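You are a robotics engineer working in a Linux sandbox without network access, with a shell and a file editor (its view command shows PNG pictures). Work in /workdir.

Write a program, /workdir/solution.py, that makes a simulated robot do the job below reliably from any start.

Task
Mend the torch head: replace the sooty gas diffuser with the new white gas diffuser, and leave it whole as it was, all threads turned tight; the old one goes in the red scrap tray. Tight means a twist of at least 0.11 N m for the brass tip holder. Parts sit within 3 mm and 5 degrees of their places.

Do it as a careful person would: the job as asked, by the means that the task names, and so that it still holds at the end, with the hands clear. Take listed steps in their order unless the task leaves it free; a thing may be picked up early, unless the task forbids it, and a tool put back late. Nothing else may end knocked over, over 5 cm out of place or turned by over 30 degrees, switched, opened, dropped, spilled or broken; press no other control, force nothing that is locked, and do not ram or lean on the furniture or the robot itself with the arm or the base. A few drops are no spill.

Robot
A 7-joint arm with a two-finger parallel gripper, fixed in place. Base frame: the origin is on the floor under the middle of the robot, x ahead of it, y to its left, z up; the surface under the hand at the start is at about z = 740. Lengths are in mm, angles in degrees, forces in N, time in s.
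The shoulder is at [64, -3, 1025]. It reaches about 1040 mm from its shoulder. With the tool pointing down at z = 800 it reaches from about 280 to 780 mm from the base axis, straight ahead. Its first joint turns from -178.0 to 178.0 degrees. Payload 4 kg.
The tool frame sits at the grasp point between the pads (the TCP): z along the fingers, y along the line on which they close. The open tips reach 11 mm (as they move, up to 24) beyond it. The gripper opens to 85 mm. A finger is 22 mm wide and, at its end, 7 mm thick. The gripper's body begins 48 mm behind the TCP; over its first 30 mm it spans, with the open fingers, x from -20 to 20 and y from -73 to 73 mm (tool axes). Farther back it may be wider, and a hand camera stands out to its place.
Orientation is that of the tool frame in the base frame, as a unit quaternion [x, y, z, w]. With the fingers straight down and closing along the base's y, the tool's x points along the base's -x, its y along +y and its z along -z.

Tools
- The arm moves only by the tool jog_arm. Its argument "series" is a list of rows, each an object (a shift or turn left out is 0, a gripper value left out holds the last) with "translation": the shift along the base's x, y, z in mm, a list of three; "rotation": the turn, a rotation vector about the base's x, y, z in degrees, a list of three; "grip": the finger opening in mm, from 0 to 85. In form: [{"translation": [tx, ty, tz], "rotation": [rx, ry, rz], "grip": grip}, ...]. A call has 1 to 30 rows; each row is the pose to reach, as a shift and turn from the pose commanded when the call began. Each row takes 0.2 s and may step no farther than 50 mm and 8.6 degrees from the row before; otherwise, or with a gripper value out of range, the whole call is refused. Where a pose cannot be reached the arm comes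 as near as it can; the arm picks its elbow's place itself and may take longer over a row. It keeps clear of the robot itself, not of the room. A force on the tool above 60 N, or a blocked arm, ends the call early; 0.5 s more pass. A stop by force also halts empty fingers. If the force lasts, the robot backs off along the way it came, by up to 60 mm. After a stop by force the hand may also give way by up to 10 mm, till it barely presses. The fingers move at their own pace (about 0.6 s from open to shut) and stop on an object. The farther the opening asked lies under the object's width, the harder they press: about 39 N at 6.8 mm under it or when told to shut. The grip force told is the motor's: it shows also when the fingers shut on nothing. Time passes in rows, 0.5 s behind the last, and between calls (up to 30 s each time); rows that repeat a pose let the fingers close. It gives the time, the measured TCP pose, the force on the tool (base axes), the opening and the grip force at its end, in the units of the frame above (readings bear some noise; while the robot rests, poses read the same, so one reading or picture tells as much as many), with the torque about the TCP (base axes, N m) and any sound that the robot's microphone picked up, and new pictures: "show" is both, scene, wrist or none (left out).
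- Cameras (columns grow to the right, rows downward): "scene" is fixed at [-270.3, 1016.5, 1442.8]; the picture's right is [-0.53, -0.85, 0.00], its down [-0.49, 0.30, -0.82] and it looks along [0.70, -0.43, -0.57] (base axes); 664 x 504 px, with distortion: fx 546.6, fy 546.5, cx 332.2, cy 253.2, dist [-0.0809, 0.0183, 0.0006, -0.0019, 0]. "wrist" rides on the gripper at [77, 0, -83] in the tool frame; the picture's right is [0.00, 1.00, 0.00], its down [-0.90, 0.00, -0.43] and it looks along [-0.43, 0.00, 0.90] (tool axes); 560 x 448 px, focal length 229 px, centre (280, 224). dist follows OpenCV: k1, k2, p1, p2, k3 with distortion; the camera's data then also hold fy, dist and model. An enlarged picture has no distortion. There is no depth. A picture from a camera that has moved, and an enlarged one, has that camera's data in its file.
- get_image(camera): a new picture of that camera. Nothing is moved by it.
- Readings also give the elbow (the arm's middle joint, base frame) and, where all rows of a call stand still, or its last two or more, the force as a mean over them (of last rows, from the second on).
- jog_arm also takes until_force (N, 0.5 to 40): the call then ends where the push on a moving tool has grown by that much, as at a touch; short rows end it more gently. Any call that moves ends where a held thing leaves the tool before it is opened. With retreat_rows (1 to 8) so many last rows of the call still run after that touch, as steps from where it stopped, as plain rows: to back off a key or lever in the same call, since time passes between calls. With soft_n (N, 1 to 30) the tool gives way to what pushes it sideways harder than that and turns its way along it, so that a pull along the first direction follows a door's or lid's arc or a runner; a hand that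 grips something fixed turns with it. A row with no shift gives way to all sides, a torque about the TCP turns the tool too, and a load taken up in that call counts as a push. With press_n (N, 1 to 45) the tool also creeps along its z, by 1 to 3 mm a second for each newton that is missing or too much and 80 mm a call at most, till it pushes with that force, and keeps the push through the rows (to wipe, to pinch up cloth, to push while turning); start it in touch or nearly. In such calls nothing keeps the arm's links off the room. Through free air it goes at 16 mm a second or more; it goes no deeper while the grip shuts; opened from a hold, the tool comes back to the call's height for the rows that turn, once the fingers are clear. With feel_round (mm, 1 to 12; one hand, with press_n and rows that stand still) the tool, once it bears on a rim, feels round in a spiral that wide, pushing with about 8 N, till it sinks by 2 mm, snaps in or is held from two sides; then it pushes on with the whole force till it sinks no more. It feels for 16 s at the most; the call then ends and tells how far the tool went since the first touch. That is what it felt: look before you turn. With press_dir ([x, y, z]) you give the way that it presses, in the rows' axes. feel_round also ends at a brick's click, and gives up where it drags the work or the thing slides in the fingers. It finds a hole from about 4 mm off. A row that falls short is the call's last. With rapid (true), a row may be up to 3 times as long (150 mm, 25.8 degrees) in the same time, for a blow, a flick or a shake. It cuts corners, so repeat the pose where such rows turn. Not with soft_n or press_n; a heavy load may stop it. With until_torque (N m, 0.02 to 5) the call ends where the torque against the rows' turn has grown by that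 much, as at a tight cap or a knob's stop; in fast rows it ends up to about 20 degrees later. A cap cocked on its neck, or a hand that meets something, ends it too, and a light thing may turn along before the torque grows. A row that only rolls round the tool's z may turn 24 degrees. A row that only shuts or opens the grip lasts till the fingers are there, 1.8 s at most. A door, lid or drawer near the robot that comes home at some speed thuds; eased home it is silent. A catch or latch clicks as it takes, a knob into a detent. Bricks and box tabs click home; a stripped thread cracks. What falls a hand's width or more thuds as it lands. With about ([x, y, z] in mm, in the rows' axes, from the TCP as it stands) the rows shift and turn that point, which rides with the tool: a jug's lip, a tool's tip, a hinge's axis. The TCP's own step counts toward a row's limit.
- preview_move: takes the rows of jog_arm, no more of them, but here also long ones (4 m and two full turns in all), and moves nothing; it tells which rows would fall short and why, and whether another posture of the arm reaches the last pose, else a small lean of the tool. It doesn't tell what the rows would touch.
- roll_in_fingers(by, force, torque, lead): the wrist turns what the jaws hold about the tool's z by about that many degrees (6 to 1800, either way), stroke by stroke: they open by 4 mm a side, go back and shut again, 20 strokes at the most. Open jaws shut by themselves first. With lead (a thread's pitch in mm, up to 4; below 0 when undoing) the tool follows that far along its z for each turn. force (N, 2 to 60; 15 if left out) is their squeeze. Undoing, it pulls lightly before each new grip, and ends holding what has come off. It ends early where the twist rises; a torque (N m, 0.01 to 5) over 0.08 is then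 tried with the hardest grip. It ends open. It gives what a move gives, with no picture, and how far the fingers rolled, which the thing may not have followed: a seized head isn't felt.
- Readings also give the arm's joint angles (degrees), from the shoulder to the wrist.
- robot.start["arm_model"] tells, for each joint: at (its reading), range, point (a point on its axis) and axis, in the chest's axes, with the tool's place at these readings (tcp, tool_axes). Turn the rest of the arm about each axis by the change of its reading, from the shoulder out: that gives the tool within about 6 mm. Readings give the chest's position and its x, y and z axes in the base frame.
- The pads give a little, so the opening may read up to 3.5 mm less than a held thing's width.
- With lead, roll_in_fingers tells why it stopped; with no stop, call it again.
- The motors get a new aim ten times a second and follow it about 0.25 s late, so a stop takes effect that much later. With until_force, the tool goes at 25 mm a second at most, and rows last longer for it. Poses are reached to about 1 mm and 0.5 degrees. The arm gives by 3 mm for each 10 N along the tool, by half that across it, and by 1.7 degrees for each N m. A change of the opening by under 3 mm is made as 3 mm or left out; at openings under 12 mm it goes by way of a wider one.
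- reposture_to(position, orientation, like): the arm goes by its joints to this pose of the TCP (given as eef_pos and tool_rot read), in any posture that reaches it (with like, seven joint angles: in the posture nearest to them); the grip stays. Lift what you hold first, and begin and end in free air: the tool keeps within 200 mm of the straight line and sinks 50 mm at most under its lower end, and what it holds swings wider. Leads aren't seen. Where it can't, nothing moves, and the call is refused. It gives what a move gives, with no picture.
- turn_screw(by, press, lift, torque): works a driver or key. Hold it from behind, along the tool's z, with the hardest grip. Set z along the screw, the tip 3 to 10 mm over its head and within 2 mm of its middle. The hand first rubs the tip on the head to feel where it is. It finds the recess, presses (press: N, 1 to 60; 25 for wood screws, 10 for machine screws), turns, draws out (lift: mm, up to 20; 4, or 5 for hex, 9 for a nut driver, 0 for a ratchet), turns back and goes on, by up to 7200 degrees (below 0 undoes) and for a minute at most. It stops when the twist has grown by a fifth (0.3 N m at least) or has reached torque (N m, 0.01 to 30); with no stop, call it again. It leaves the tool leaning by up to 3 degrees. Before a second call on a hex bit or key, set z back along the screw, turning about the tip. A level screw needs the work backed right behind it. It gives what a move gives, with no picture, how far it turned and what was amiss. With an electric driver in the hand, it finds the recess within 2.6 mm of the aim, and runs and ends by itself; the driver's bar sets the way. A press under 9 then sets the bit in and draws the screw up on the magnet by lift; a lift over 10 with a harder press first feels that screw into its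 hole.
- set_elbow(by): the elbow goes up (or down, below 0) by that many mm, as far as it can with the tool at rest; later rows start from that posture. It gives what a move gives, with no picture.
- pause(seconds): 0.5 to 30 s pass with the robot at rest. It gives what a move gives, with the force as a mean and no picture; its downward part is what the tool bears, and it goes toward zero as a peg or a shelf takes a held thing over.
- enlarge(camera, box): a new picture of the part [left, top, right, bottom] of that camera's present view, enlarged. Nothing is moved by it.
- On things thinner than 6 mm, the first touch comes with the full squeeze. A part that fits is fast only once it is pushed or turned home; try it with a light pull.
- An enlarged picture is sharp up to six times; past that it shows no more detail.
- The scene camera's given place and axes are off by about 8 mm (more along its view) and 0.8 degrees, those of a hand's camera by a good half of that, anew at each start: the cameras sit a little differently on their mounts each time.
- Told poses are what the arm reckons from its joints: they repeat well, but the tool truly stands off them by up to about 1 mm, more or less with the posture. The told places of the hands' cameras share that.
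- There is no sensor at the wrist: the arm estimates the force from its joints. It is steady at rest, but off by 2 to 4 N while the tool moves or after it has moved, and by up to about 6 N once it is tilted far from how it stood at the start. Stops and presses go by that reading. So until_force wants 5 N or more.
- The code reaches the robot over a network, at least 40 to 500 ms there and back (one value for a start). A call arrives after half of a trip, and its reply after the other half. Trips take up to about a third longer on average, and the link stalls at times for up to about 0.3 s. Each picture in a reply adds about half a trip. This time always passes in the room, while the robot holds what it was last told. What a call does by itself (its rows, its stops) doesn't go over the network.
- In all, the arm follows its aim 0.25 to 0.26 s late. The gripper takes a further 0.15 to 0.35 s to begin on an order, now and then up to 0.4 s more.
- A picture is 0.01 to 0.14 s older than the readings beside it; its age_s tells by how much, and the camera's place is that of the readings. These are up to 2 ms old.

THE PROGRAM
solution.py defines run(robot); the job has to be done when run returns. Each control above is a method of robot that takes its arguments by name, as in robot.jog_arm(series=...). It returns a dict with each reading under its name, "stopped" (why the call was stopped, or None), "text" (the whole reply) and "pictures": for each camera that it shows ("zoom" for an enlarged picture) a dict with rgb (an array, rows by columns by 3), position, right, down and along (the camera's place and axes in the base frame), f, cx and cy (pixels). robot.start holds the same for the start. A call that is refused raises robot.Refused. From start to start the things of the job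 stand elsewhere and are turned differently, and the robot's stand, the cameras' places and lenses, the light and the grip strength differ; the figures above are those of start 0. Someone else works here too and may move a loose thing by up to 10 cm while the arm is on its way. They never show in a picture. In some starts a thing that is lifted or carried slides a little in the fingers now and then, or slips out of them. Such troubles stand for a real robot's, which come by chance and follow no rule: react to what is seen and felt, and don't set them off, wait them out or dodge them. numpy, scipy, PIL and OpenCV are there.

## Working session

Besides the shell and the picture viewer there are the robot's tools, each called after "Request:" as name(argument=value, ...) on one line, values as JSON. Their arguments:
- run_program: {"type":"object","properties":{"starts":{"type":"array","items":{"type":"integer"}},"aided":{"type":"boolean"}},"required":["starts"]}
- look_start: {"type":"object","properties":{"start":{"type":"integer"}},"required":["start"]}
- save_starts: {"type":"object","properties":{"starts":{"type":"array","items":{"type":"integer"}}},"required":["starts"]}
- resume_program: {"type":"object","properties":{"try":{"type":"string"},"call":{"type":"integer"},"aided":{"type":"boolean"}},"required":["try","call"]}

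Start 0 reads:
clock: 0.0
eef_pos: [251.9, 280.2, 1121.5]
tool_rot: [0.001, 1.0, 0.0, 0.0]
contact_force: [0.0, 0.0, 0.0]
wrist_torque: [0.0, 0.0, 0.0]
gripper_width: 85.2
gripper_force: 0.0
joint angles: [52.7, 3.6, -2.8, 88.9, 0.1, 87.5, 124.4]
elbow: [79.8, 17.0, 1444.9]
chest position: [-0.0, 0.1, 1024.9]
chest axes: [[1.0, -0.0002, 0.0], [0.0002, 1.0, 0.0], [0.0, 0.0, 1.0]]
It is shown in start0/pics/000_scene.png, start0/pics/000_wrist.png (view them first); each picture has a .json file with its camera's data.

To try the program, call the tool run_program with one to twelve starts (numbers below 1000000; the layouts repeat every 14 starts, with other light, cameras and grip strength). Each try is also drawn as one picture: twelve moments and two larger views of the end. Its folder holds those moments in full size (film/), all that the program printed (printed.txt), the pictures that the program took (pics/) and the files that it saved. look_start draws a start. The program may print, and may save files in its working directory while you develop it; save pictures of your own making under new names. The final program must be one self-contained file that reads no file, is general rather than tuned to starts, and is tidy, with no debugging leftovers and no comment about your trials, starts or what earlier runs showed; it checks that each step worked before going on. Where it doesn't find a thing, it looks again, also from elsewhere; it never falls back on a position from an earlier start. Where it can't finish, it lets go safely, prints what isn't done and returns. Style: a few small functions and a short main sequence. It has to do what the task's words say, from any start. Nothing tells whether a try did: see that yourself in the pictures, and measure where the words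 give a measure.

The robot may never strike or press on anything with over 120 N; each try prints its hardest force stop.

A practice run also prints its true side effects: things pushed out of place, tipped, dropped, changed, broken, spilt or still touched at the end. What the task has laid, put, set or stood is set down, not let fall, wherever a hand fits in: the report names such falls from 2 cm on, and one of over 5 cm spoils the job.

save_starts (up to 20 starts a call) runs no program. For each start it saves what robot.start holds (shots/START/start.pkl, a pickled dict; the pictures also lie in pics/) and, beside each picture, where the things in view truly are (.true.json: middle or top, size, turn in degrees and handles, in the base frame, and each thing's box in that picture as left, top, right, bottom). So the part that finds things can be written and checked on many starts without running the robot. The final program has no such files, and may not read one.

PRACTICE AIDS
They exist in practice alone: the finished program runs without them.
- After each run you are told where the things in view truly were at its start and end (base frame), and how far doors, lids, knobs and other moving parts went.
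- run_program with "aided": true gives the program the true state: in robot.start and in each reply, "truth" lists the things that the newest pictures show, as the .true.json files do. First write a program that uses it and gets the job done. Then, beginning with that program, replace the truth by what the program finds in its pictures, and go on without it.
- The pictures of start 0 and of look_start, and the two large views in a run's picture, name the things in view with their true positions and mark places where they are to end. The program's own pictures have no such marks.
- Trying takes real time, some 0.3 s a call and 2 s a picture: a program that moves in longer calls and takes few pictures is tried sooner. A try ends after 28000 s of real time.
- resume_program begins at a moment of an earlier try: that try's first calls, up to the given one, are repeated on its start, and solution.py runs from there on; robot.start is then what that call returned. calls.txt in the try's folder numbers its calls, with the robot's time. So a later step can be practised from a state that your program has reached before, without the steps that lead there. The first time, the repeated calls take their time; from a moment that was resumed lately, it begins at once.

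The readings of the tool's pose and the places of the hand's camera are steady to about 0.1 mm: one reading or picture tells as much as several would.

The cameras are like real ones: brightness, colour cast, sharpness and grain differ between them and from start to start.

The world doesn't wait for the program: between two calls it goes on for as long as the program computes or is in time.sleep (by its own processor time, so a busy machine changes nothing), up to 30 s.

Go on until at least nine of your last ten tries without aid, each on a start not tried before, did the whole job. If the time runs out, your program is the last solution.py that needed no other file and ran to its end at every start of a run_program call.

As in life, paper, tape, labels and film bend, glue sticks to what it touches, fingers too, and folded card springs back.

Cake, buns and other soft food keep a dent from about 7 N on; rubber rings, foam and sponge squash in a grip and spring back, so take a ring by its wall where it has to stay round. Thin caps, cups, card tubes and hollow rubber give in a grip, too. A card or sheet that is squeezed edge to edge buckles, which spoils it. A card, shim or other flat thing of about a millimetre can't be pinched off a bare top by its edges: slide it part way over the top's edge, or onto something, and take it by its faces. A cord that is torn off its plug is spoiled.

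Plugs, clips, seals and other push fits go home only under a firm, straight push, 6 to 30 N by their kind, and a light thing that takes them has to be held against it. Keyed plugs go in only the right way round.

```bash
cd /workdir; ls -laR . | head -50; cat start0/pics/*.json; nproc; python3 -c "import cv2, numpy, scipy; print(cv2.__version__, numpy.__version__, scipy.__version__)"
```

```text
.:
total 16
drwxr-xr-x  4 agent agent 4096 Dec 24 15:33 .
drwxr-xr-x 22 root  root  4096 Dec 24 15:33 ..
drwxr-xr-x  2 agent agent 4096 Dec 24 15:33 pics
drwxr-xr-x  3 agent agent 4096 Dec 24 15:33 start0

./pics:
total 8
drwxr-xr-x 2 agent agent 4096 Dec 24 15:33 .
drwxr-xr-x 4 agent agent 4096 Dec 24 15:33 ..

./start0:
total 12
drwxr-xr-x 3 agent agent 4096 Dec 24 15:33 .
drwxr-xr-x 4 agent agent 4096 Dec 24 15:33 ..
drwxr-xr-x 2 agent agent 4096 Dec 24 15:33 pics

./start0/pics:
total 636
drwxr-xr-x 2 agent agent   4096 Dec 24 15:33 .
drwxr-xr-x 3 agent agent   4096 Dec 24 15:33 ..
-rw-r--r-- 1 agent agent    277 Jan  1  1970 000_scene.json
-rw-r--r-- 1 agent agent 371332 Jan  1  1970 000_scene.png
-rw-r--r-- 1 agent agent    189 Jan  1  1970 000_wrist.json
-rw-r--r-- 1 agent agent 258823 Jan  1  1970 000_wrist.png
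{"position": [-270.3, 1016.5, 1442.8], "right": [-0.5265, -0.8502, 0.0], "down": [-0.4872, 0.3017, -0.8195], "along": [0.6968, -0.4315, -0.573], "f": 546.6, "cx": 332.2, "cy": 253.2, "fy": 546.5, "dist": [-0.0809, 0.0183, 0.0006, -0.0019, 0], "model": "radial", "age_s": 0.029}{"position": [175.3, 280.7, 1205.4], "right": [0.0028, 1.0, 0.0011], "down": [0.9029, -0.003, 0.43], "along": [0.43, -0.0002, -0.9029], "f": 228.8, "cx": 280.0, "cy": 224.0, "age_s": 0.026}2
4.12.0 2.3.5 1.16.1
```

View /workdir/start0/pics/000_scene.png

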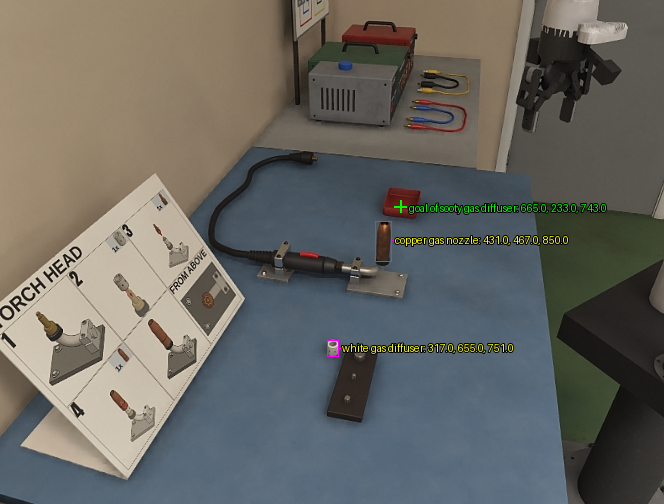

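View /workdir/start0/pics/000_wrist.png

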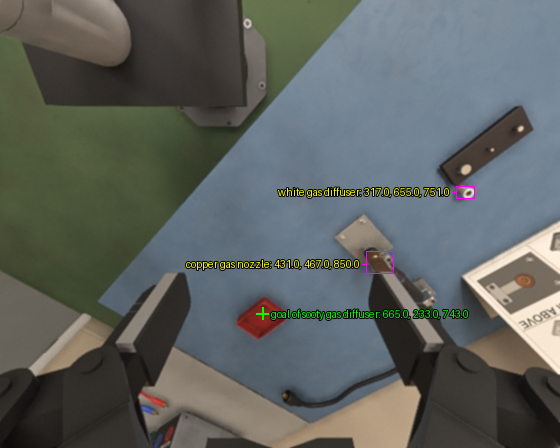

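```bash
cd /workdir; cat > solution.py <<'EOF'
import numpy as np
def run(robot):
    print({k:v for k,v in robot.start.items() if k!='pictures'})
    for box in ([0,160,260,490],[0,260,130,400],[90,200,200,340],[140,180,250,340],[70,330,180,470],[330,205,430,305],[305,325,405,430],[370,175,440,230]):
        r=robot.enlarge(camera='scene',box=box)
        print(r['text'])
EOF
```

```text
(no output)
```

Request:
run_program(starts=[0], aided=true)

```text
start 0: the program ran to its end; ended at 2 s after 8 calls; force stops 0; side effects: none; picture: runs/001_start0/film.png
truly, at the start (base frame, mm): white gas diffuser middle [317.0, 655.0, 751.0], turned 110.0 degrees; copper gas nozzle middle [431.0, 467.0, 850.0], turned 45.0 degrees; red scrap tray top [665.0, 233.0, 743.0], turned -45.0 degrees
truly, at the end (base frame, mm): white gas diffuser middle [317.0, 655.0, 751.0], turned 110.0 degrees; brass tip holder middle [431.0, 467.0, 866.0], turned 45.0 degrees; copper gas nozzle middle [431.0, 467.0, 850.0], turned 45.0 degrees; red scrap tray top [665.0, 233.0, 743.0], turned -45.0 degrees
{'stopped': None, 'text': 'clock: 0.0\neef_pos: [251.9, 280.2, 1121.5]\ntool_rot: [0.001, 1.0, 0.0, 0.0]\ncontact_force: [0.0, 0.0, 0.0]\nwrist_torque: [0.0, 0.0, 0.0]\ngripper_width: 85.2\ngripper_force: 0.0\njoint angles: [52.7, 3.6, -2.8, 88.9, 0.1, 87.5, 124.4]\nelbow: [79.8, 17.0, 1444.9]\nchest position: [-0.0, 0.1, 1024.9]\nchest axes: [[1.0, -0.0002, 0.0], [0.0002, 1.0, 0.0], [0.0, 0.0, 1.0]]', 'clock': 0.0, 'eef_pos': [251.9, 280.2, 1121.5], 'tool_rot': [0.001, 1.0, 0.0, 0.0], 'contact_force': [0.0, 0.0, 0.0], 'wrist_torque': [0.0, 0.0, 0.0], 'gripper_width': 85.2, 'gripper_force': 0.0, 'joint angles': [52.7, 3.6, -2.8, 88.9, 0.1, 87.5, 124.4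], 'elbow': [79.8, 17.0, 1444.9], 'chest position': [-0.0, 0.1, 1024.9], 'chest axes': [[1.0, -0.0002, 0.0], [0.0002, 1.0, 0.0], [0.0, 0.0, 1.0]], 'truth': [{'name': 'white gas diffuser', 'centre': [317.0, 655.0, 751.0], 'size': [20.0, 20.0, 22.0], 'yaw': 110.0, 'tilt': 0, 'foot_top_z': [740.0, 762.0]}, {'name': 'copper gas nozzle', 'centre': [431.0, 467.0, 850.0], 'size': [28.0, 28.0, 80.0], 'yaw': 45.0, 'tilt': 0, 'foot_top_z': [810.0, 890.0]}, {'name': 'red scrap tray', 'top': [665.0, 233.0, 743.0], 'size': [100.0, 76.0], 'yaw': -45.0}], 'arm_model': {'at': [52.73, 3.57, -2.78, 88.95, 0.11, 87.48, 124.44], 'range': [[-175.0, 175.0], [-126.0, 126.0], [-175.0, 175.0], [2.0, 145.0], [-175.0, 175.0], [-117.0, 117.0], [-175.0, 175.0]], 'point': [[60.0, 0.0, -128.4], [64.3, -3.3, 0.0], [77.3, 3.3, 210.0], [79.9, 17.3, 420.0], [192.6, 192.6, 410.9], [252.4, 279.9, 406.2], [252.1, 280.1, 238.8]], 'axis': [[0.0, 0.0, 1.0], [-0.7958, 0.6056, 0.0], [-0.0377, -0.0495, -0.9981], [-0.8242, 0.5663, 0.003], [-0.5657, -0.8235, 0.0438], [-0.8242, 0.5662, 0.0011], [0.0009, -0.0007, 1.0]], 'slides': [False, False, False, False, False, False, False], 'tcp': [252.0, 280.2, 96.7], 'tool_axes': [[-1.0, 0.0009, 0.0009], [0.0009, 1.0, 0.0007], [-0.0009, 0.0007, -1.0]]}}
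1.47 times; it has an f, cx and cy of its own
3.49 times; it has an f, cx and cy of its own
3.55 times; it has an f, cx and cy of its own
3.12 times; it has an f, cx and cy of its own
3.46 times; it has an f, cx and cy of its own
5.02 times; it has an f, cx and cy of its own
4.73 times; it has an f, cx and cy of its own
9.10 times; it has an f, cx and cy of its own
```

Request:
save_starts(starts=[0,1,2,3,4,5,6,7,8,9,10,11,12,13])

```text
shots/0: start.pkl, pics/000_scene.true.json, pics/000_wrist.true.json
shots/1: start.pkl, pics/000_scene.true.json, pics/000_wrist.true.json
shots/2: start.pkl, pics/000_scene.true.json, pics/000_wrist.true.json
shots/3: start.pkl, pics/000_scene.true.json, pics/000_wrist.true.json
shots/4: start.pkl, pics/000_scene.true.json, pics/000_wrist.true.json
shots/5: start.pkl, pics/000_scene.true.json, pics/000_wrist.true.json
shots/6: start.pkl, pics/000_scene.true.json, pics/000_wrist.true.json
shots/7: start.pkl, pics/000_scene.true.json, pics/000_wrist.true.json
shots/8: start.pkl, pics/000_scene.true.json, pics/000_wrist.true.json
shots/9: start.pkl, pics/000_scene.true.json, pics/000_wrist.true.json
shots/10: start.pkl, pics/000_scene.true.json, pics/000_wrist.true.json
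shots/11: start.pkl, pics/000_scene.true.json, pics/000_wrist.true.json
shots/12: start.pkl, pics/000_scene.true.json, pics/000_wrist.true.json
shots/13: start.pkl, pics/000_scene.true.json, pics/000_wrist.true.json
```

```bash
cd /workdir; ls -R runs/001_start0 | head -50; cat runs/001_start0/calls.txt; for i in 0 1 2 3 4 5 6 7 8 9 10 11 12 13; do echo == $i; cat shots/$i/pics/000_scene.true.json; echo; cat shots/$i/pics/000_scene.json; echo; done
```

```text
runs/001_start0:
calls.txt
film
film.png
pics
printed.txt
solution.py

runs/001_start0/film:
00_0s.png
01_0s.png
02_0s.png
03_0s.png
04_0s.png
05_0s.png
06_2s.png
07_2s.png
08_2s.png
09_2s.png
10_2s.png
11_2s.png

runs/001_start0/pics:
000_scene.json
000_scene.png
000_wrist.json
000_wrist.png
001_zoom.json
001_zoom.png
002_zoom.json
002_zoom.png
003_zoom.json
003_zoom.png
004_zoom.json
004_zoom.png
005_zoom.json
005_zoom.png
006_zoom.json
006_zoom.png
007_zoom.json
007_zoom.png
008_zoom.json
008_zoom.png
1 0.1 s enlarge
2 0.4 s enlarge
3 0.7 s enlarge
4 1.1 s enlarge
5 1.3 s enlarge
6 1.6 s enlarge
7 1.9 s enlarge
8 2.1 s enlarge
== 0
{"time_s": 0.0, "things": [{"name": "white gas diffuser", "centre": [317.0, 655.0, 751.0], "size": [20.0, 20.0, 22.0], "yaw": 110.0, "tilt": 0, "foot_top_z": [740.0, 762.0], "box": [327, 340, 338, 356]}, {"name": "copper gas nozzle", "centre": [431.0, 467.0, 850.0], "size": [28.0, 28.0, 80.0], "yaw": 45.0, "tilt": 0, "foot_top_z": [810.0, 890.0], "box": [375, 221, 391, 261]}, {"name": "red scrap tray", "top": [665.0, 233.0, 743.0], "size": [100.0, 76.0], "yaw": -45.0}]}
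{"position": [-270.3, 1016.5, 1442.8], "right": [-0.5265, -0.8502, 0.0], "down": [-0.4872, 0.3017, -0.8195], "along": [0.6968, -0.4315, -0.573], "f": 546.6, "cx": 332.2, "cy": 253.2, "fy": 546.5, "dist": [-0.0809, 0.0183, 0.0006, -0.0019, 0], "model": "radial", "age_s": 0.029}
== 1
{"time_s": 0.0, "things": [{"name": "white gas diffuser", "centre": [366.0, 445.0, 751.0], "size": [20.0, 20.0, 22.0], "yaw": -120.0, "tilt": 0, "foot_top_z": [740.0, 762.0], "box": [379, 321, 388, 334]}, {"name": "copper gas nozzle", "centre": [431.0, 467.0, 850.0], "size": [28.0, 28.0, 80.0], "yaw": 45.0, "tilt": 0, "foot_top_z": [810.0, 890.0], "box": [364, 263, 379, 294]}, {"name": "red scrap tray", "top": [665.0, 233.0, 743.0], "size": [100.0, 76.0], "yaw": -45.0}, {"name": "red scrap tray", "centre": [665.0, 233.0, 752.0], "size": [110.0, 85.0, 25.0], "yaw": -45.0, "tilt": 0, "foot_top_z": [740.0, 765.0], "box": [419, 204, 467, 246]}]}
{"position": [-229.7, 622.2, 1706.3], "right": [-0.1031, -0.9947, 0.0], "down": [-0.7465, 0.0774, -0.6609], "along": [0.6574, -0.0681, -0.7505], "f": 508.5, "cx": 332.2, "cy": 253.2, "fy": 508.4, "dist": [-0.0809, 0.0183, 0.0006, -0.0019, 0], "model": "radial", "age_s": 0.11}
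== 2
{"time_s": 0.0, "things": [{"name": "white gas diffuser", "centre": [628.0, 78.0, 751.0], "size": [20.0, 20.0, 22.0], "yaw": 138.0, "tilt": 0, "foot_top_z": [740.0, 762.0], "box": [286, 220, 296, 233]}, {"name": "copper gas nozzle", "centre": [535.0, -125.0, 850.0], "size": [28.0, 28.0, 80.0], "yaw": 0.0, "tilt": 0, "foot_top_z": [810.0, 890.0], "box": [318, 230, 333, 273]}, {"name": "red scrap tray", "top": [535.0, -455.0, 743.0], "size": [100.0, 76.0], "yaw": -90.0}, {"name": "peg block", "centre": [535.0, 155.0, 753.0], "size": [150.0, 56.0, 26.0], "yaw": 90.0, "tilt": 0, "foot_top_z": [740.0, 766.0], "box": [205, 210, 268, 254]}]}
{"position": [-8.5, -688.4, 1476.7], "right": [0.7048, -0.7094, 0.0], "down": [-0.4411, -0.4382, -0.7832], "along": [0.5556, 0.552, -0.6218], "f": 565.5, "cx": 332.2, "cy": 253.2, "fy": 565.4, "dist": [-0.0809, 0.0183, 0.0006, -0.0019, 0], "model": "radial", "age_s": 0.032}
== 3
{"time_s": 0.0, "things": [{"name": "white gas diffuser", "centre": [504.0, 40.0, 751.0], "size": [20.0, 20.0, 22.0], "yaw": -44.0, "tilt": 0, "foot_top_z": [740.0, 762.0], "box": [361, 344, 371, 357]}, {"name": "copper gas nozzle", "centre": [585.0, 25.0, 850.0], "size": [28.0, 28.0, 80.0], "yaw": 0.0, "tilt": 0, "foot_top_z": [810.0, 890.0], "box": [342, 275, 356, 311]}, {"name": "red scrap tray", "top": [585.0, -305.0, 743.0], "size": [100.0, 76.0], "yaw": -90.0}]}
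{"position": [-91.7, 562.4, 1489.3], "right": [-0.5798, -0.8148, 0.0], "down": [-0.4296, 0.3057, -0.8497], "along": [0.6923, -0.4927, -0.5273], "f": 497.7, "cx": 332.2, "cy": 253.2, "fy": 497.6, "dist": [-0.0809, 0.0183, 0.0006, -0.0019, 0], "model": "radial", "age_s": 0.083}
== 4
{"time_s": 0.0, "things": [{"name": "white gas diffuser", "centre": [407.0, 469.0, 751.0], "size": [20.0, 20.0, 22.0], "yaw": 160.0, "tilt": 0, "foot_top_z": [740.0, 762.0], "box": [332, 305, 341, 317]}, {"name": "copper gas nozzle", "centre": [502.0, 396.0, 850.0], "size": [28.0, 28.0, 80.0], "yaw": 45.0, "tilt": 0, "foot_top_z": [810.0, 890.0], "box": [336, 227, 349, 257]}, {"name": "red scrap tray", "top": [735.0, 162.0, 743.0], "size": [100.0, 76.0], "yaw": -45.0}]}
{"position": [-40.1, 753.8, 1741.1], "right": [-0.5298, -0.8481, 0.0], "down": [-0.6958, 0.4347, -0.5718], "along": [0.485, -0.303, -0.8204], "f": 506.4, "cx": 332.2, "cy": 253.2, "fy": 506.3, "dist": [-0.0809, 0.0183, 0.0006, -0.0019, 0], "model": "radial", "age_s": 0.037}
== 5
{"time_s": 0.0, "things": [{"name": "white gas diffuser", "centre": [165.0, 713.0, 751.0], "size": [20.0, 20.0, 22.0], "yaw": -148.0, "tilt": 0, "foot_top_z": [740.0, 762.0], "box": [295, 416, 308, 434]}, {"name": "copper gas nozzle", "centre": [467.0, 502.0, 850.0], "size": [28.0, 28.0, 80.0], "yaw": 45.0, "tilt": 0, "foot_top_z": [810.0, 890.0], "box": [377, 226, 393, 265]}, {"name": "red scrap tray", "top": [700.0, 269.0, 743.0], "size": [100.0, 76.0], "yaw": -45.0}]}
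{"position": [-320.9, 761.5, 1537.7], "right": [-0.206, -0.9785, 0.0], "down": [-0.6421, 0.1352, -0.7546], "along": [0.7384, -0.1555, -0.6562], "f": 550.0, "cx": 332.2, "cy": 253.2, "fy": 549.9, "dist": [-0.0809, 0.0183, 0.0006, -0.0019, 0], "model": "radial", "age_s": 0.11}
== 6
{"time_s": 0.0, "things": [{"name": "white gas diffuser", "centre": [369.0, 636.0, 751.0], "size": [20.0, 20.0, 22.0], "yaw": 10.0, "tilt": 0, "foot_top_z": [740.0, 762.0], "box": [378, 218, 387, 230]}, {"name": "copper gas nozzle", "centre": [431.0, 467.0, 850.0], "size": [28.0, 28.0, 80.0], "yaw": 45.0, "tilt": 0, "foot_top_z": [810.0, 890.0], "box": [351, 221, 366, 258]}, {"name": "red scrap tray", "top": [665.0, 233.0, 743.0], "size": [100.0, 76.0], "yaw": -45.0}, {"name": "red scrap tray", "centre": [665.0, 233.0, 752.0], "size": [110.0, 85.0, 25.0], "yaw": -45.0, "tilt": 0, "foot_top_z": [740.0, 765.0], "box": [346, 383, 405, 453]}]}
{"position": [887.5, -114.6, 1489.0], "right": [0.7428, 0.6695, 0.0], "down": [0.4605, -0.511, -0.7258], "along": [-0.4859, 0.5392, -0.6879], "f": 487.5, "cx": 332.2, "cy": 253.2, "fy": 487.4, "dist": [-0.0809, 0.0183, 0.0006, -0.0019, 0], "model": "radial", "age_s": 0.049}
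== 7
{"time_s": 0.0, "things": [{"name": "white gas diffuser", "centre": [234.0, 764.0, 751.0], "size": [20.0, 20.0, 22.0], "yaw": -108.0, "tilt": 0, "foot_top_z": [740.0, 762.0], "box": [209, 399, 223, 415]}, {"name": "copper gas nozzle", "centre": [396.0, 502.0, 850.0], "size": [28.0, 28.0, 80.0], "yaw": 45.0, "tilt": 0, "foot_top_z": [810.0, 890.0], "box": [342, 257, 358, 296]}, {"name": "red scrap tray", "top": [629.0, 269.0, 743.0], "size": [100.0, 76.0], "yaw": -45.0}, {"name": "red scrap tray", "centre": [629.0, 269.0, 752.0], "size": [110.0, 85.0, 25.0], "yaw": -45.0, "tilt": 0, "foot_top_z": [740.0, 765.0], "box": [399, 200, 452, 243]}]}
{"position": [-268.7, 651.4, 1544.1], "right": [-0.2089, -0.9779, 0.0], "down": [-0.6705, 0.1432, -0.728], "along": [0.7119, -0.1521, -0.6856], "f": 533.3, "cx": 332.2, "cy": 253.2, "fy": 533.1, "dist": [-0.0809, 0.0183, 0.0006, -0.0019, 0], "model": "radial", "age_s": 0.083}
== 8
{"time_s": 0.0, "things": [{"name": "white gas diffuser", "centre": [667.0, 99.0, 751.0], "size": [20.0, 20.0, 22.0], "yaw": 90.0, "tilt": 0, "foot_top_z": [740.0, 762.0], "box": [280, 343, 292, 359]}, {"name": "copper gas nozzle", "centre": [585.0, -125.0, 850.0], "size": [28.0, 28.0, 80.0], "yaw": 0.0, "tilt": 0, "foot_top_z": [810.0, 890.0], "box": [377, 235, 392, 275]}, {"name": "red scrap tray", "top": [585.0, -455.0, 743.0], "size": [100.0, 76.0], "yaw": -90.0}, {"name": "peg block", "centre": [585.0, 155.0, 753.0], "size": [150.0, 56.0, 26.0], "yaw": 90.0, "tilt": 0, "foot_top_z": [740.0, 766.0], "box": [269, 355, 344, 432]}]}
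{"position": [238.9, 665.6, 1500.0], "right": [-0.8678, -0.4969, 0.0], "down": [-0.3023, 0.5279, -0.7937], "along": [0.3944, -0.6888, -0.6083], "f": 561.4, "cx": 332.2, "cy": 253.2, "fy": 561.3, "dist": [-0.0809, 0.0183, 0.0006, -0.0019, 0], "model": "radial", "age_s": 0.073}
== 9
{"time_s": 0.0, "things": [{"name": "white gas diffuser", "centre": [149.0, 672.0, 751.0], "size": [20.0, 20.0, 22.0], "yaw": -113.0, "tilt": 0, "foot_top_z": [740.0, 762.0], "box": [257, 394, 269, 409]}, {"name": "copper gas nozzle", "centre": [431.0, 467.0, 850.0], "size": [28.0, 28.0, 80.0], "yaw": 45.0, "tilt": 0, "foot_top_z": [810.0, 890.0], "box": [355, 232, 369, 267]}, {"name": "red scrap tray", "top": [665.0, 233.0, 743.0], "size": [100.0, 76.0], "yaw": -45.0}]}
{"position": [-337.0, 572.3, 1603.8], "right": [-0.0545, -0.9985, 0.0], "down": [-0.7077, 0.0386, -0.7054], "along": [0.7044, -0.0384, -0.7088], "f": 527.2, "cx": 332.2, "cy": 253.2, "fy": 527.0, "dist": [-0.0809, 0.0183, 0.0006, -0.0019, 0], "model": "radial", "age_s": 0.085}
== 10
{"time_s": 0.0, "things": [{"name": "white gas diffuser", "centre": [617.0, 343.0, 751.0], "size": [20.0, 20.0, 22.0], "yaw": 101.0, "tilt": 0, "foot_top_z": [740.0, 762.0], "box": [212, 397, 225, 413]}, {"name": "copper gas nozzle", "centre": [585.0, -75.0, 850.0], "size": [28.0, 28.0, 80.0], "yaw": 0.0, "tilt": 0, "foot_top_z": [810.0, 890.0], "box": [366, 229, 381, 265]}, {"name": "red scrap tray", "top": [585.0, -405.0, 743.0], "size": [100.0, 76.0], "yaw": -90.0}, {"name": "red scrap tray", "centre": [585.0, -405.0, 752.0], "size": [110.0, 85.0, 25.0], "yaw": -90.0, "tilt": 0, "foot_top_z": [740.0, 765.0], "box": [423, 187, 473, 226]}]}
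{"position": [147.9, 578.2, 1586.4], "right": [-0.7684, -0.64, 0.0], "down": [-0.4462, 0.5357, -0.7169], "along": [0.4588, -0.5508, -0.6972], "f": 518.1, "cx": 332.2, "cy": 253.2, "fy": 518.0, "dist": [-0.0809, 0.0183, 0.0006, -0.0019, 0], "model": "radial", "age_s": 0.131}
== 11
{"time_s": 0.0, "things": [{"name": "white gas diffuser", "centre": [438.0, -31.0, 751.0], "size": [20.0, 20.0, 22.0], "yaw": -105.0, "tilt": 0, "foot_top_z": [740.0, 762.0], "box": [382, 307, 390, 319]}, {"name": "copper gas nozzle", "centre": [535.0, -75.0, 850.0], "size": [28.0, 28.0, 80.0], "yaw": 0.0, "tilt": 0, "foot_top_z": [810.0, 890.0], "box": [353, 241, 366, 273]}, {"name": "red scrap tray", "top": [535.0, -405.0, 743.0], "size": [100.0, 76.0], "yaw": -90.0}, {"name": "peg block", "centre": [535.0, 205.0, 753.0], "size": [150.0, 56.0, 26.0], "yaw": 90.0, "tilt": 0, "foot_top_z": [740.0, 766.0], "box": [267, 338, 325, 398]}]}
{"position": [42.3, 914.5, 1803.3], "right": [-0.865, -0.5018, 0.0], "down": [-0.3251, 0.5605, -0.7617], "along": [0.3822, -0.6588, -0.648], "f": 623.4, "cx": 332.2, "cy": 253.2, "fy": 623.3, "dist": [-0.0809, 0.0183, 0.0006, -0.0019, 0], "model": "radial", "age_s": 0.033}
== 12
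{"time_s": 0.0, "things": [{"name": "white gas diffuser", "centre": [503.0, 129.0, 751.0], "size": [20.0, 20.0, 22.0], "yaw": 41.0, "tilt": 0, "foot_top_z": [740.0, 762.0], "box": [310, 244, 318, 256]}, {"name": "copper gas nozzle", "centre": [535.0, 25.0, 850.0], "size": [28.0, 28.0, 80.0], "yaw": 0.0, "tilt": 0, "foot_top_z": [810.0, 890.0], "box": [342, 233, 356, 266]}, {"name": "red scrap tray", "top": [535.0, -305.0, 743.0], "size": [100.0, 76.0], "yaw": -90.0}, {"name": "peg block", "centre": [535.0, 305.0, 753.0], "size": [150.0, 56.0, 26.0], "yaw": 90.0, "tilt": 0, "foot_top_z": [740.0, 766.0], "box": [272, 174, 318, 222]}]}
{"position": [206.6, -520.1, 1665.9], "right": [0.8909, -0.4542, 0.0], "down": [-0.3609, -0.708, -0.6071], "along": [0.2757, 0.5408, -0.7947], "f": 499.2, "cx": 332.2, "cy": 253.2, "fy": 499.1, "dist": [-0.0809, 0.0183, 0.0006, -0.0019, 0], "model": "radial", "age_s": 0.028}
== 13
{"time_s": 0.0, "things": [{"name": "white gas diffuser", "centre": [342.0, 488.0, 751.0], "size": [20.0, 20.0, 22.0], "yaw": 40.0, "tilt": 0, "foot_top_z": [740.0, 762.0], "box": [312, 280, 323, 295]}, {"name": "copper gas nozzle", "centre": [431.0, 467.0, 850.0], "size": [28.0, 28.0, 80.0], "yaw": 45.0, "tilt": 0, "foot_top_z": [810.0, 890.0], "box": [359, 234, 376, 277]}, {"name": "red scrap tray", "top": [665.0, 233.0, 743.0], "size": [100.0, 76.0], "yaw": -45.0}]}
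{"position": [363.7, -335.4, 1543.1], "right": [1.0, -0.0033, 0.0], "down": [-0.0022, -0.6541, -0.7564], "along": [0.0025, 0.7564, -0.6541], "f": 604.1, "cx": 332.2, "cy": 253.2, "fy": 604.0, "dist": [-0.0809, 0.0183, 0.0006, -0.0019, 0], "model": "radial", "age_s": 0.131}
```

View /workdir/runs/001_start0/pics/001_zoom.png

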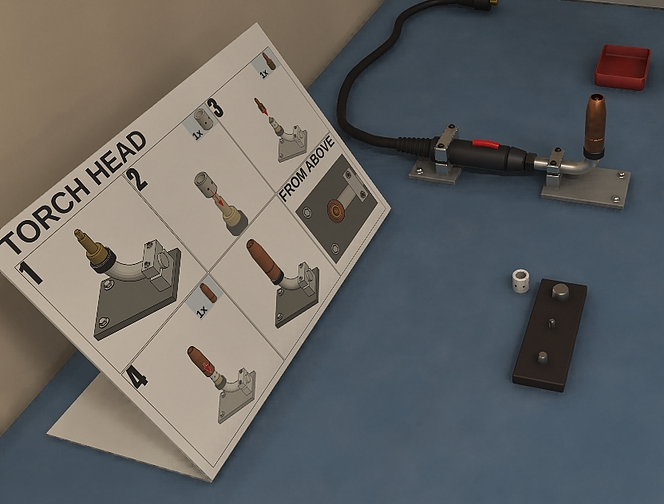

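```bash
cd /workdir; cat > mont.py <<'EOF'
import sys, cv2, numpy as np
def mont(files,out,cols=3,h=None):
    ims=[cv2.imread(f) if isinstance(f,str) else f for f in files]
    if h: ims=[cv2.resize(i,(int(i.shape[1]*h/i.shape[0]),h),interpolation=cv2.INTER_AREA if i.shape[0]>h else cv2.INTER_CUBIC) for i in ims]
    H=max(i.shape[0] for i in ims);W=max(i.shape[1] for i in ims)
    rows=(len(ims)+cols-1)//cols
    M=np.zeros((rows*H,cols*W,3),np.uint8)
    for k,i in enumerate(ims):
        r,c=divmod(k,cols);M[r*H:r*H+i.shape[0],c*W:c*W+i.shape[1]]=i
    cv2.imwrite(out,M)
if __name__=='__main__':
    mont(sys.argv[4:],sys.argv[1],int(sys.argv[2]),int(sys.argv[3]) or None)
EOF
mkdir -p v; python3 mont.py v/a.png 2 0 runs/001_start0/pics/00[2-5]_zoom.png; python3 mont.py v/b.png 2 0 runs/001_start0/pics/00[6-8]_zoom.png; python3 mont.py v/c.png 4 340 shots/{0,1,2,3,4,5,6,7,8,9,10,11,12,13}/pics/000_scene.png
```

```text
(no output)
```

View /workdir/v/a.png

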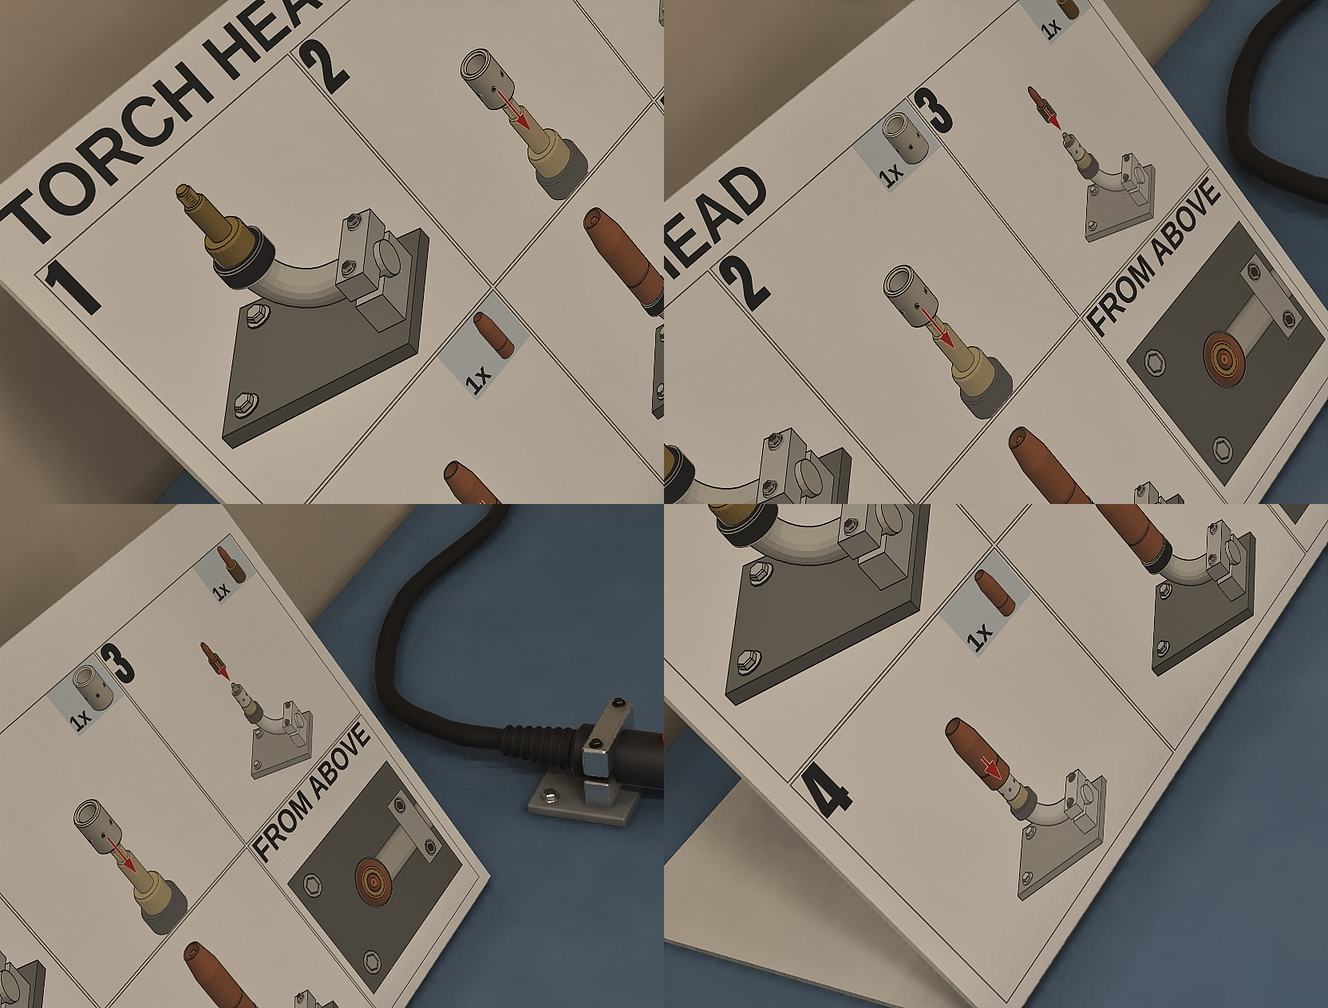

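View /workdir/v/b.png

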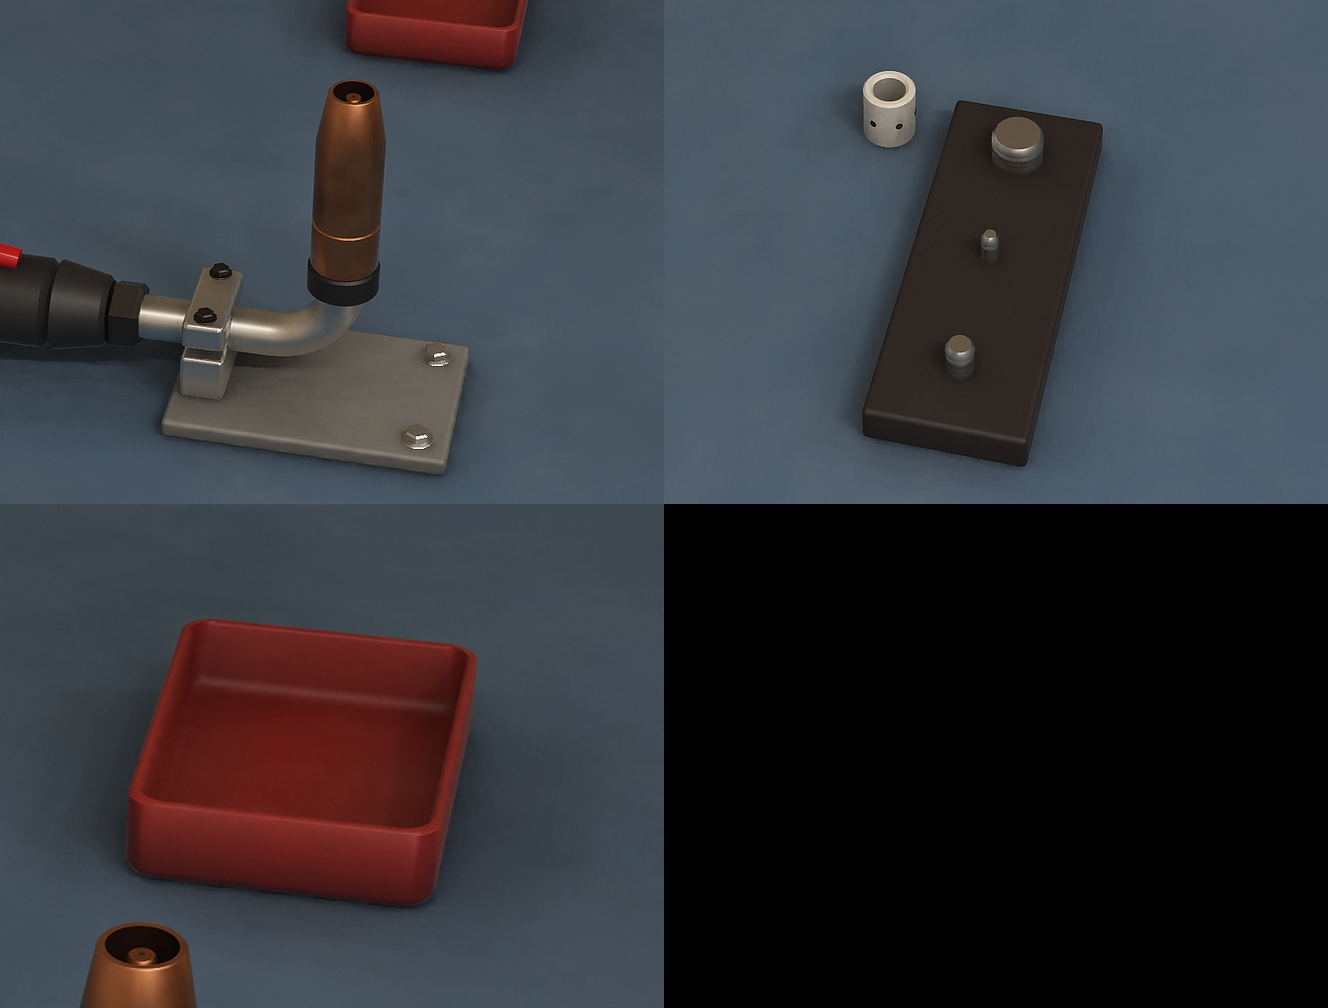

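View /workdir/v/c.png

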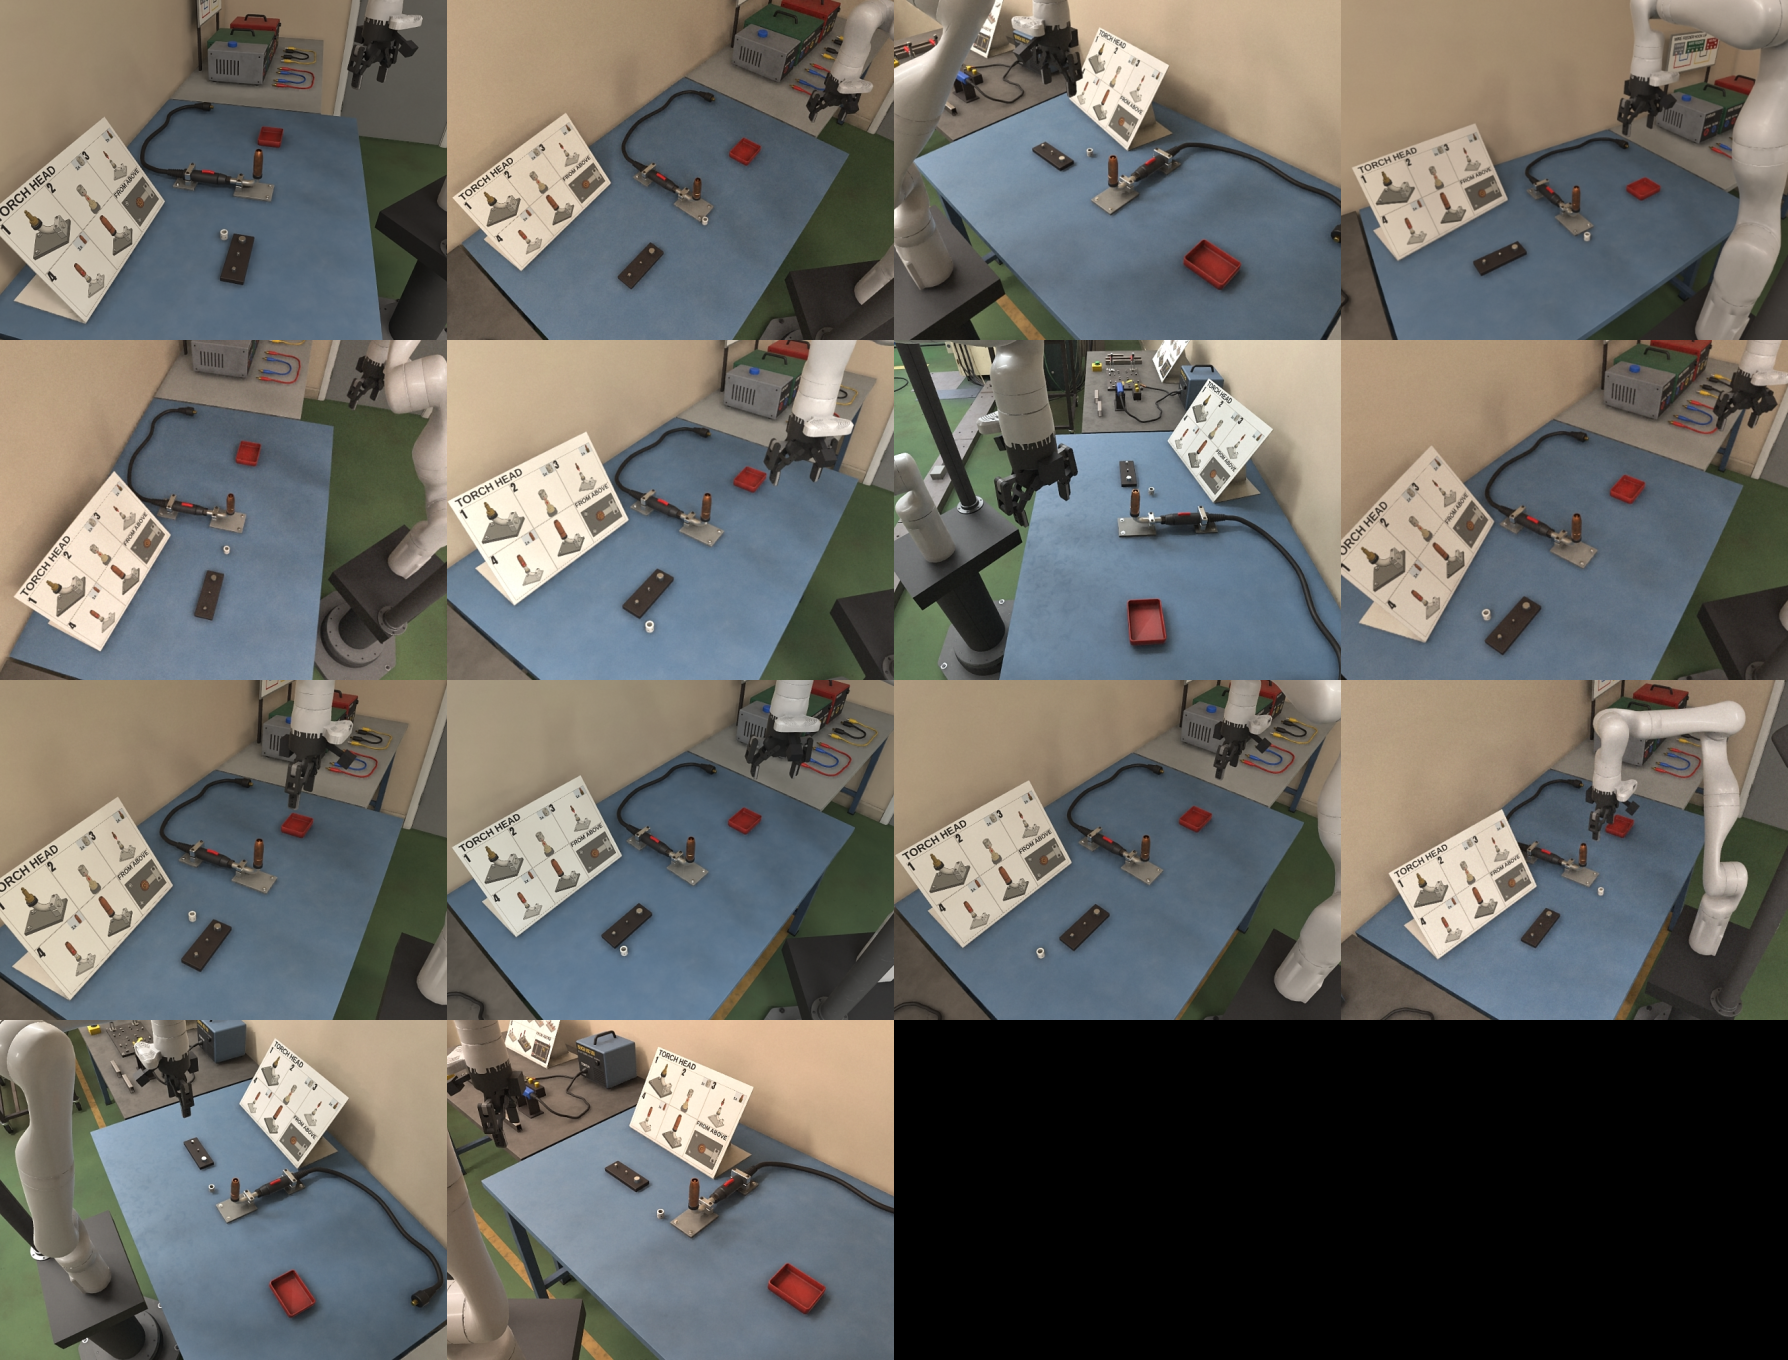

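```bash
cd /workdir; cat > solution.py <<'EOF'
import numpy as np
from scipy.spatial.transform import Rotation as Rot
def run(robot):
    for box in ([355,40,425,110],[405,60,475,130],[440,55,505,120],[360,95,430,165],[325,80,395,150],[320,40,390,110],[410,120,480,190]):
        r=robot.enlarge(camera='scene',box=box)
        print(r['text'])
EOF
```

```text
(no output)
```

Request:
run_program(starts=[13], aided=true)

```text
start 13: the program ran to its end; ended at 4 s after 7 calls; force stops 0; side effects: none; picture: runs/003_start13/film.png
truly, at the start (base frame, mm): white gas diffuser middle [342.0, 488.0, 751.0], turned 40.0 degrees; copper gas nozzle middle [431.0, 467.0, 850.0], turned 45.0 degrees; red scrap tray top [665.0, 233.0, 743.0], turned -45.0 degrees
truly, at the end (base frame, mm): white gas diffuser middle [342.0, 488.0, 751.0], turned 40.0 degrees; copper gas nozzle middle [431.0, 467.0, 850.0], turned 45.0 degrees; red scrap tray top [665.0, 233.0, 743.0], turned -45.0 degrees
7.00 times; it has an f, cx and cy of its own
6.99 times; it has an f, cx and cy of its own
7.48 times; it has an f, cx and cy of its own
7.09 times; it has an f, cx and cy of its own
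7.08 times; it has an f, cx and cy of its own
7.01 times; it has an f, cx and cy of its own
7.09 times; it has an f, cx and cy of its own
```

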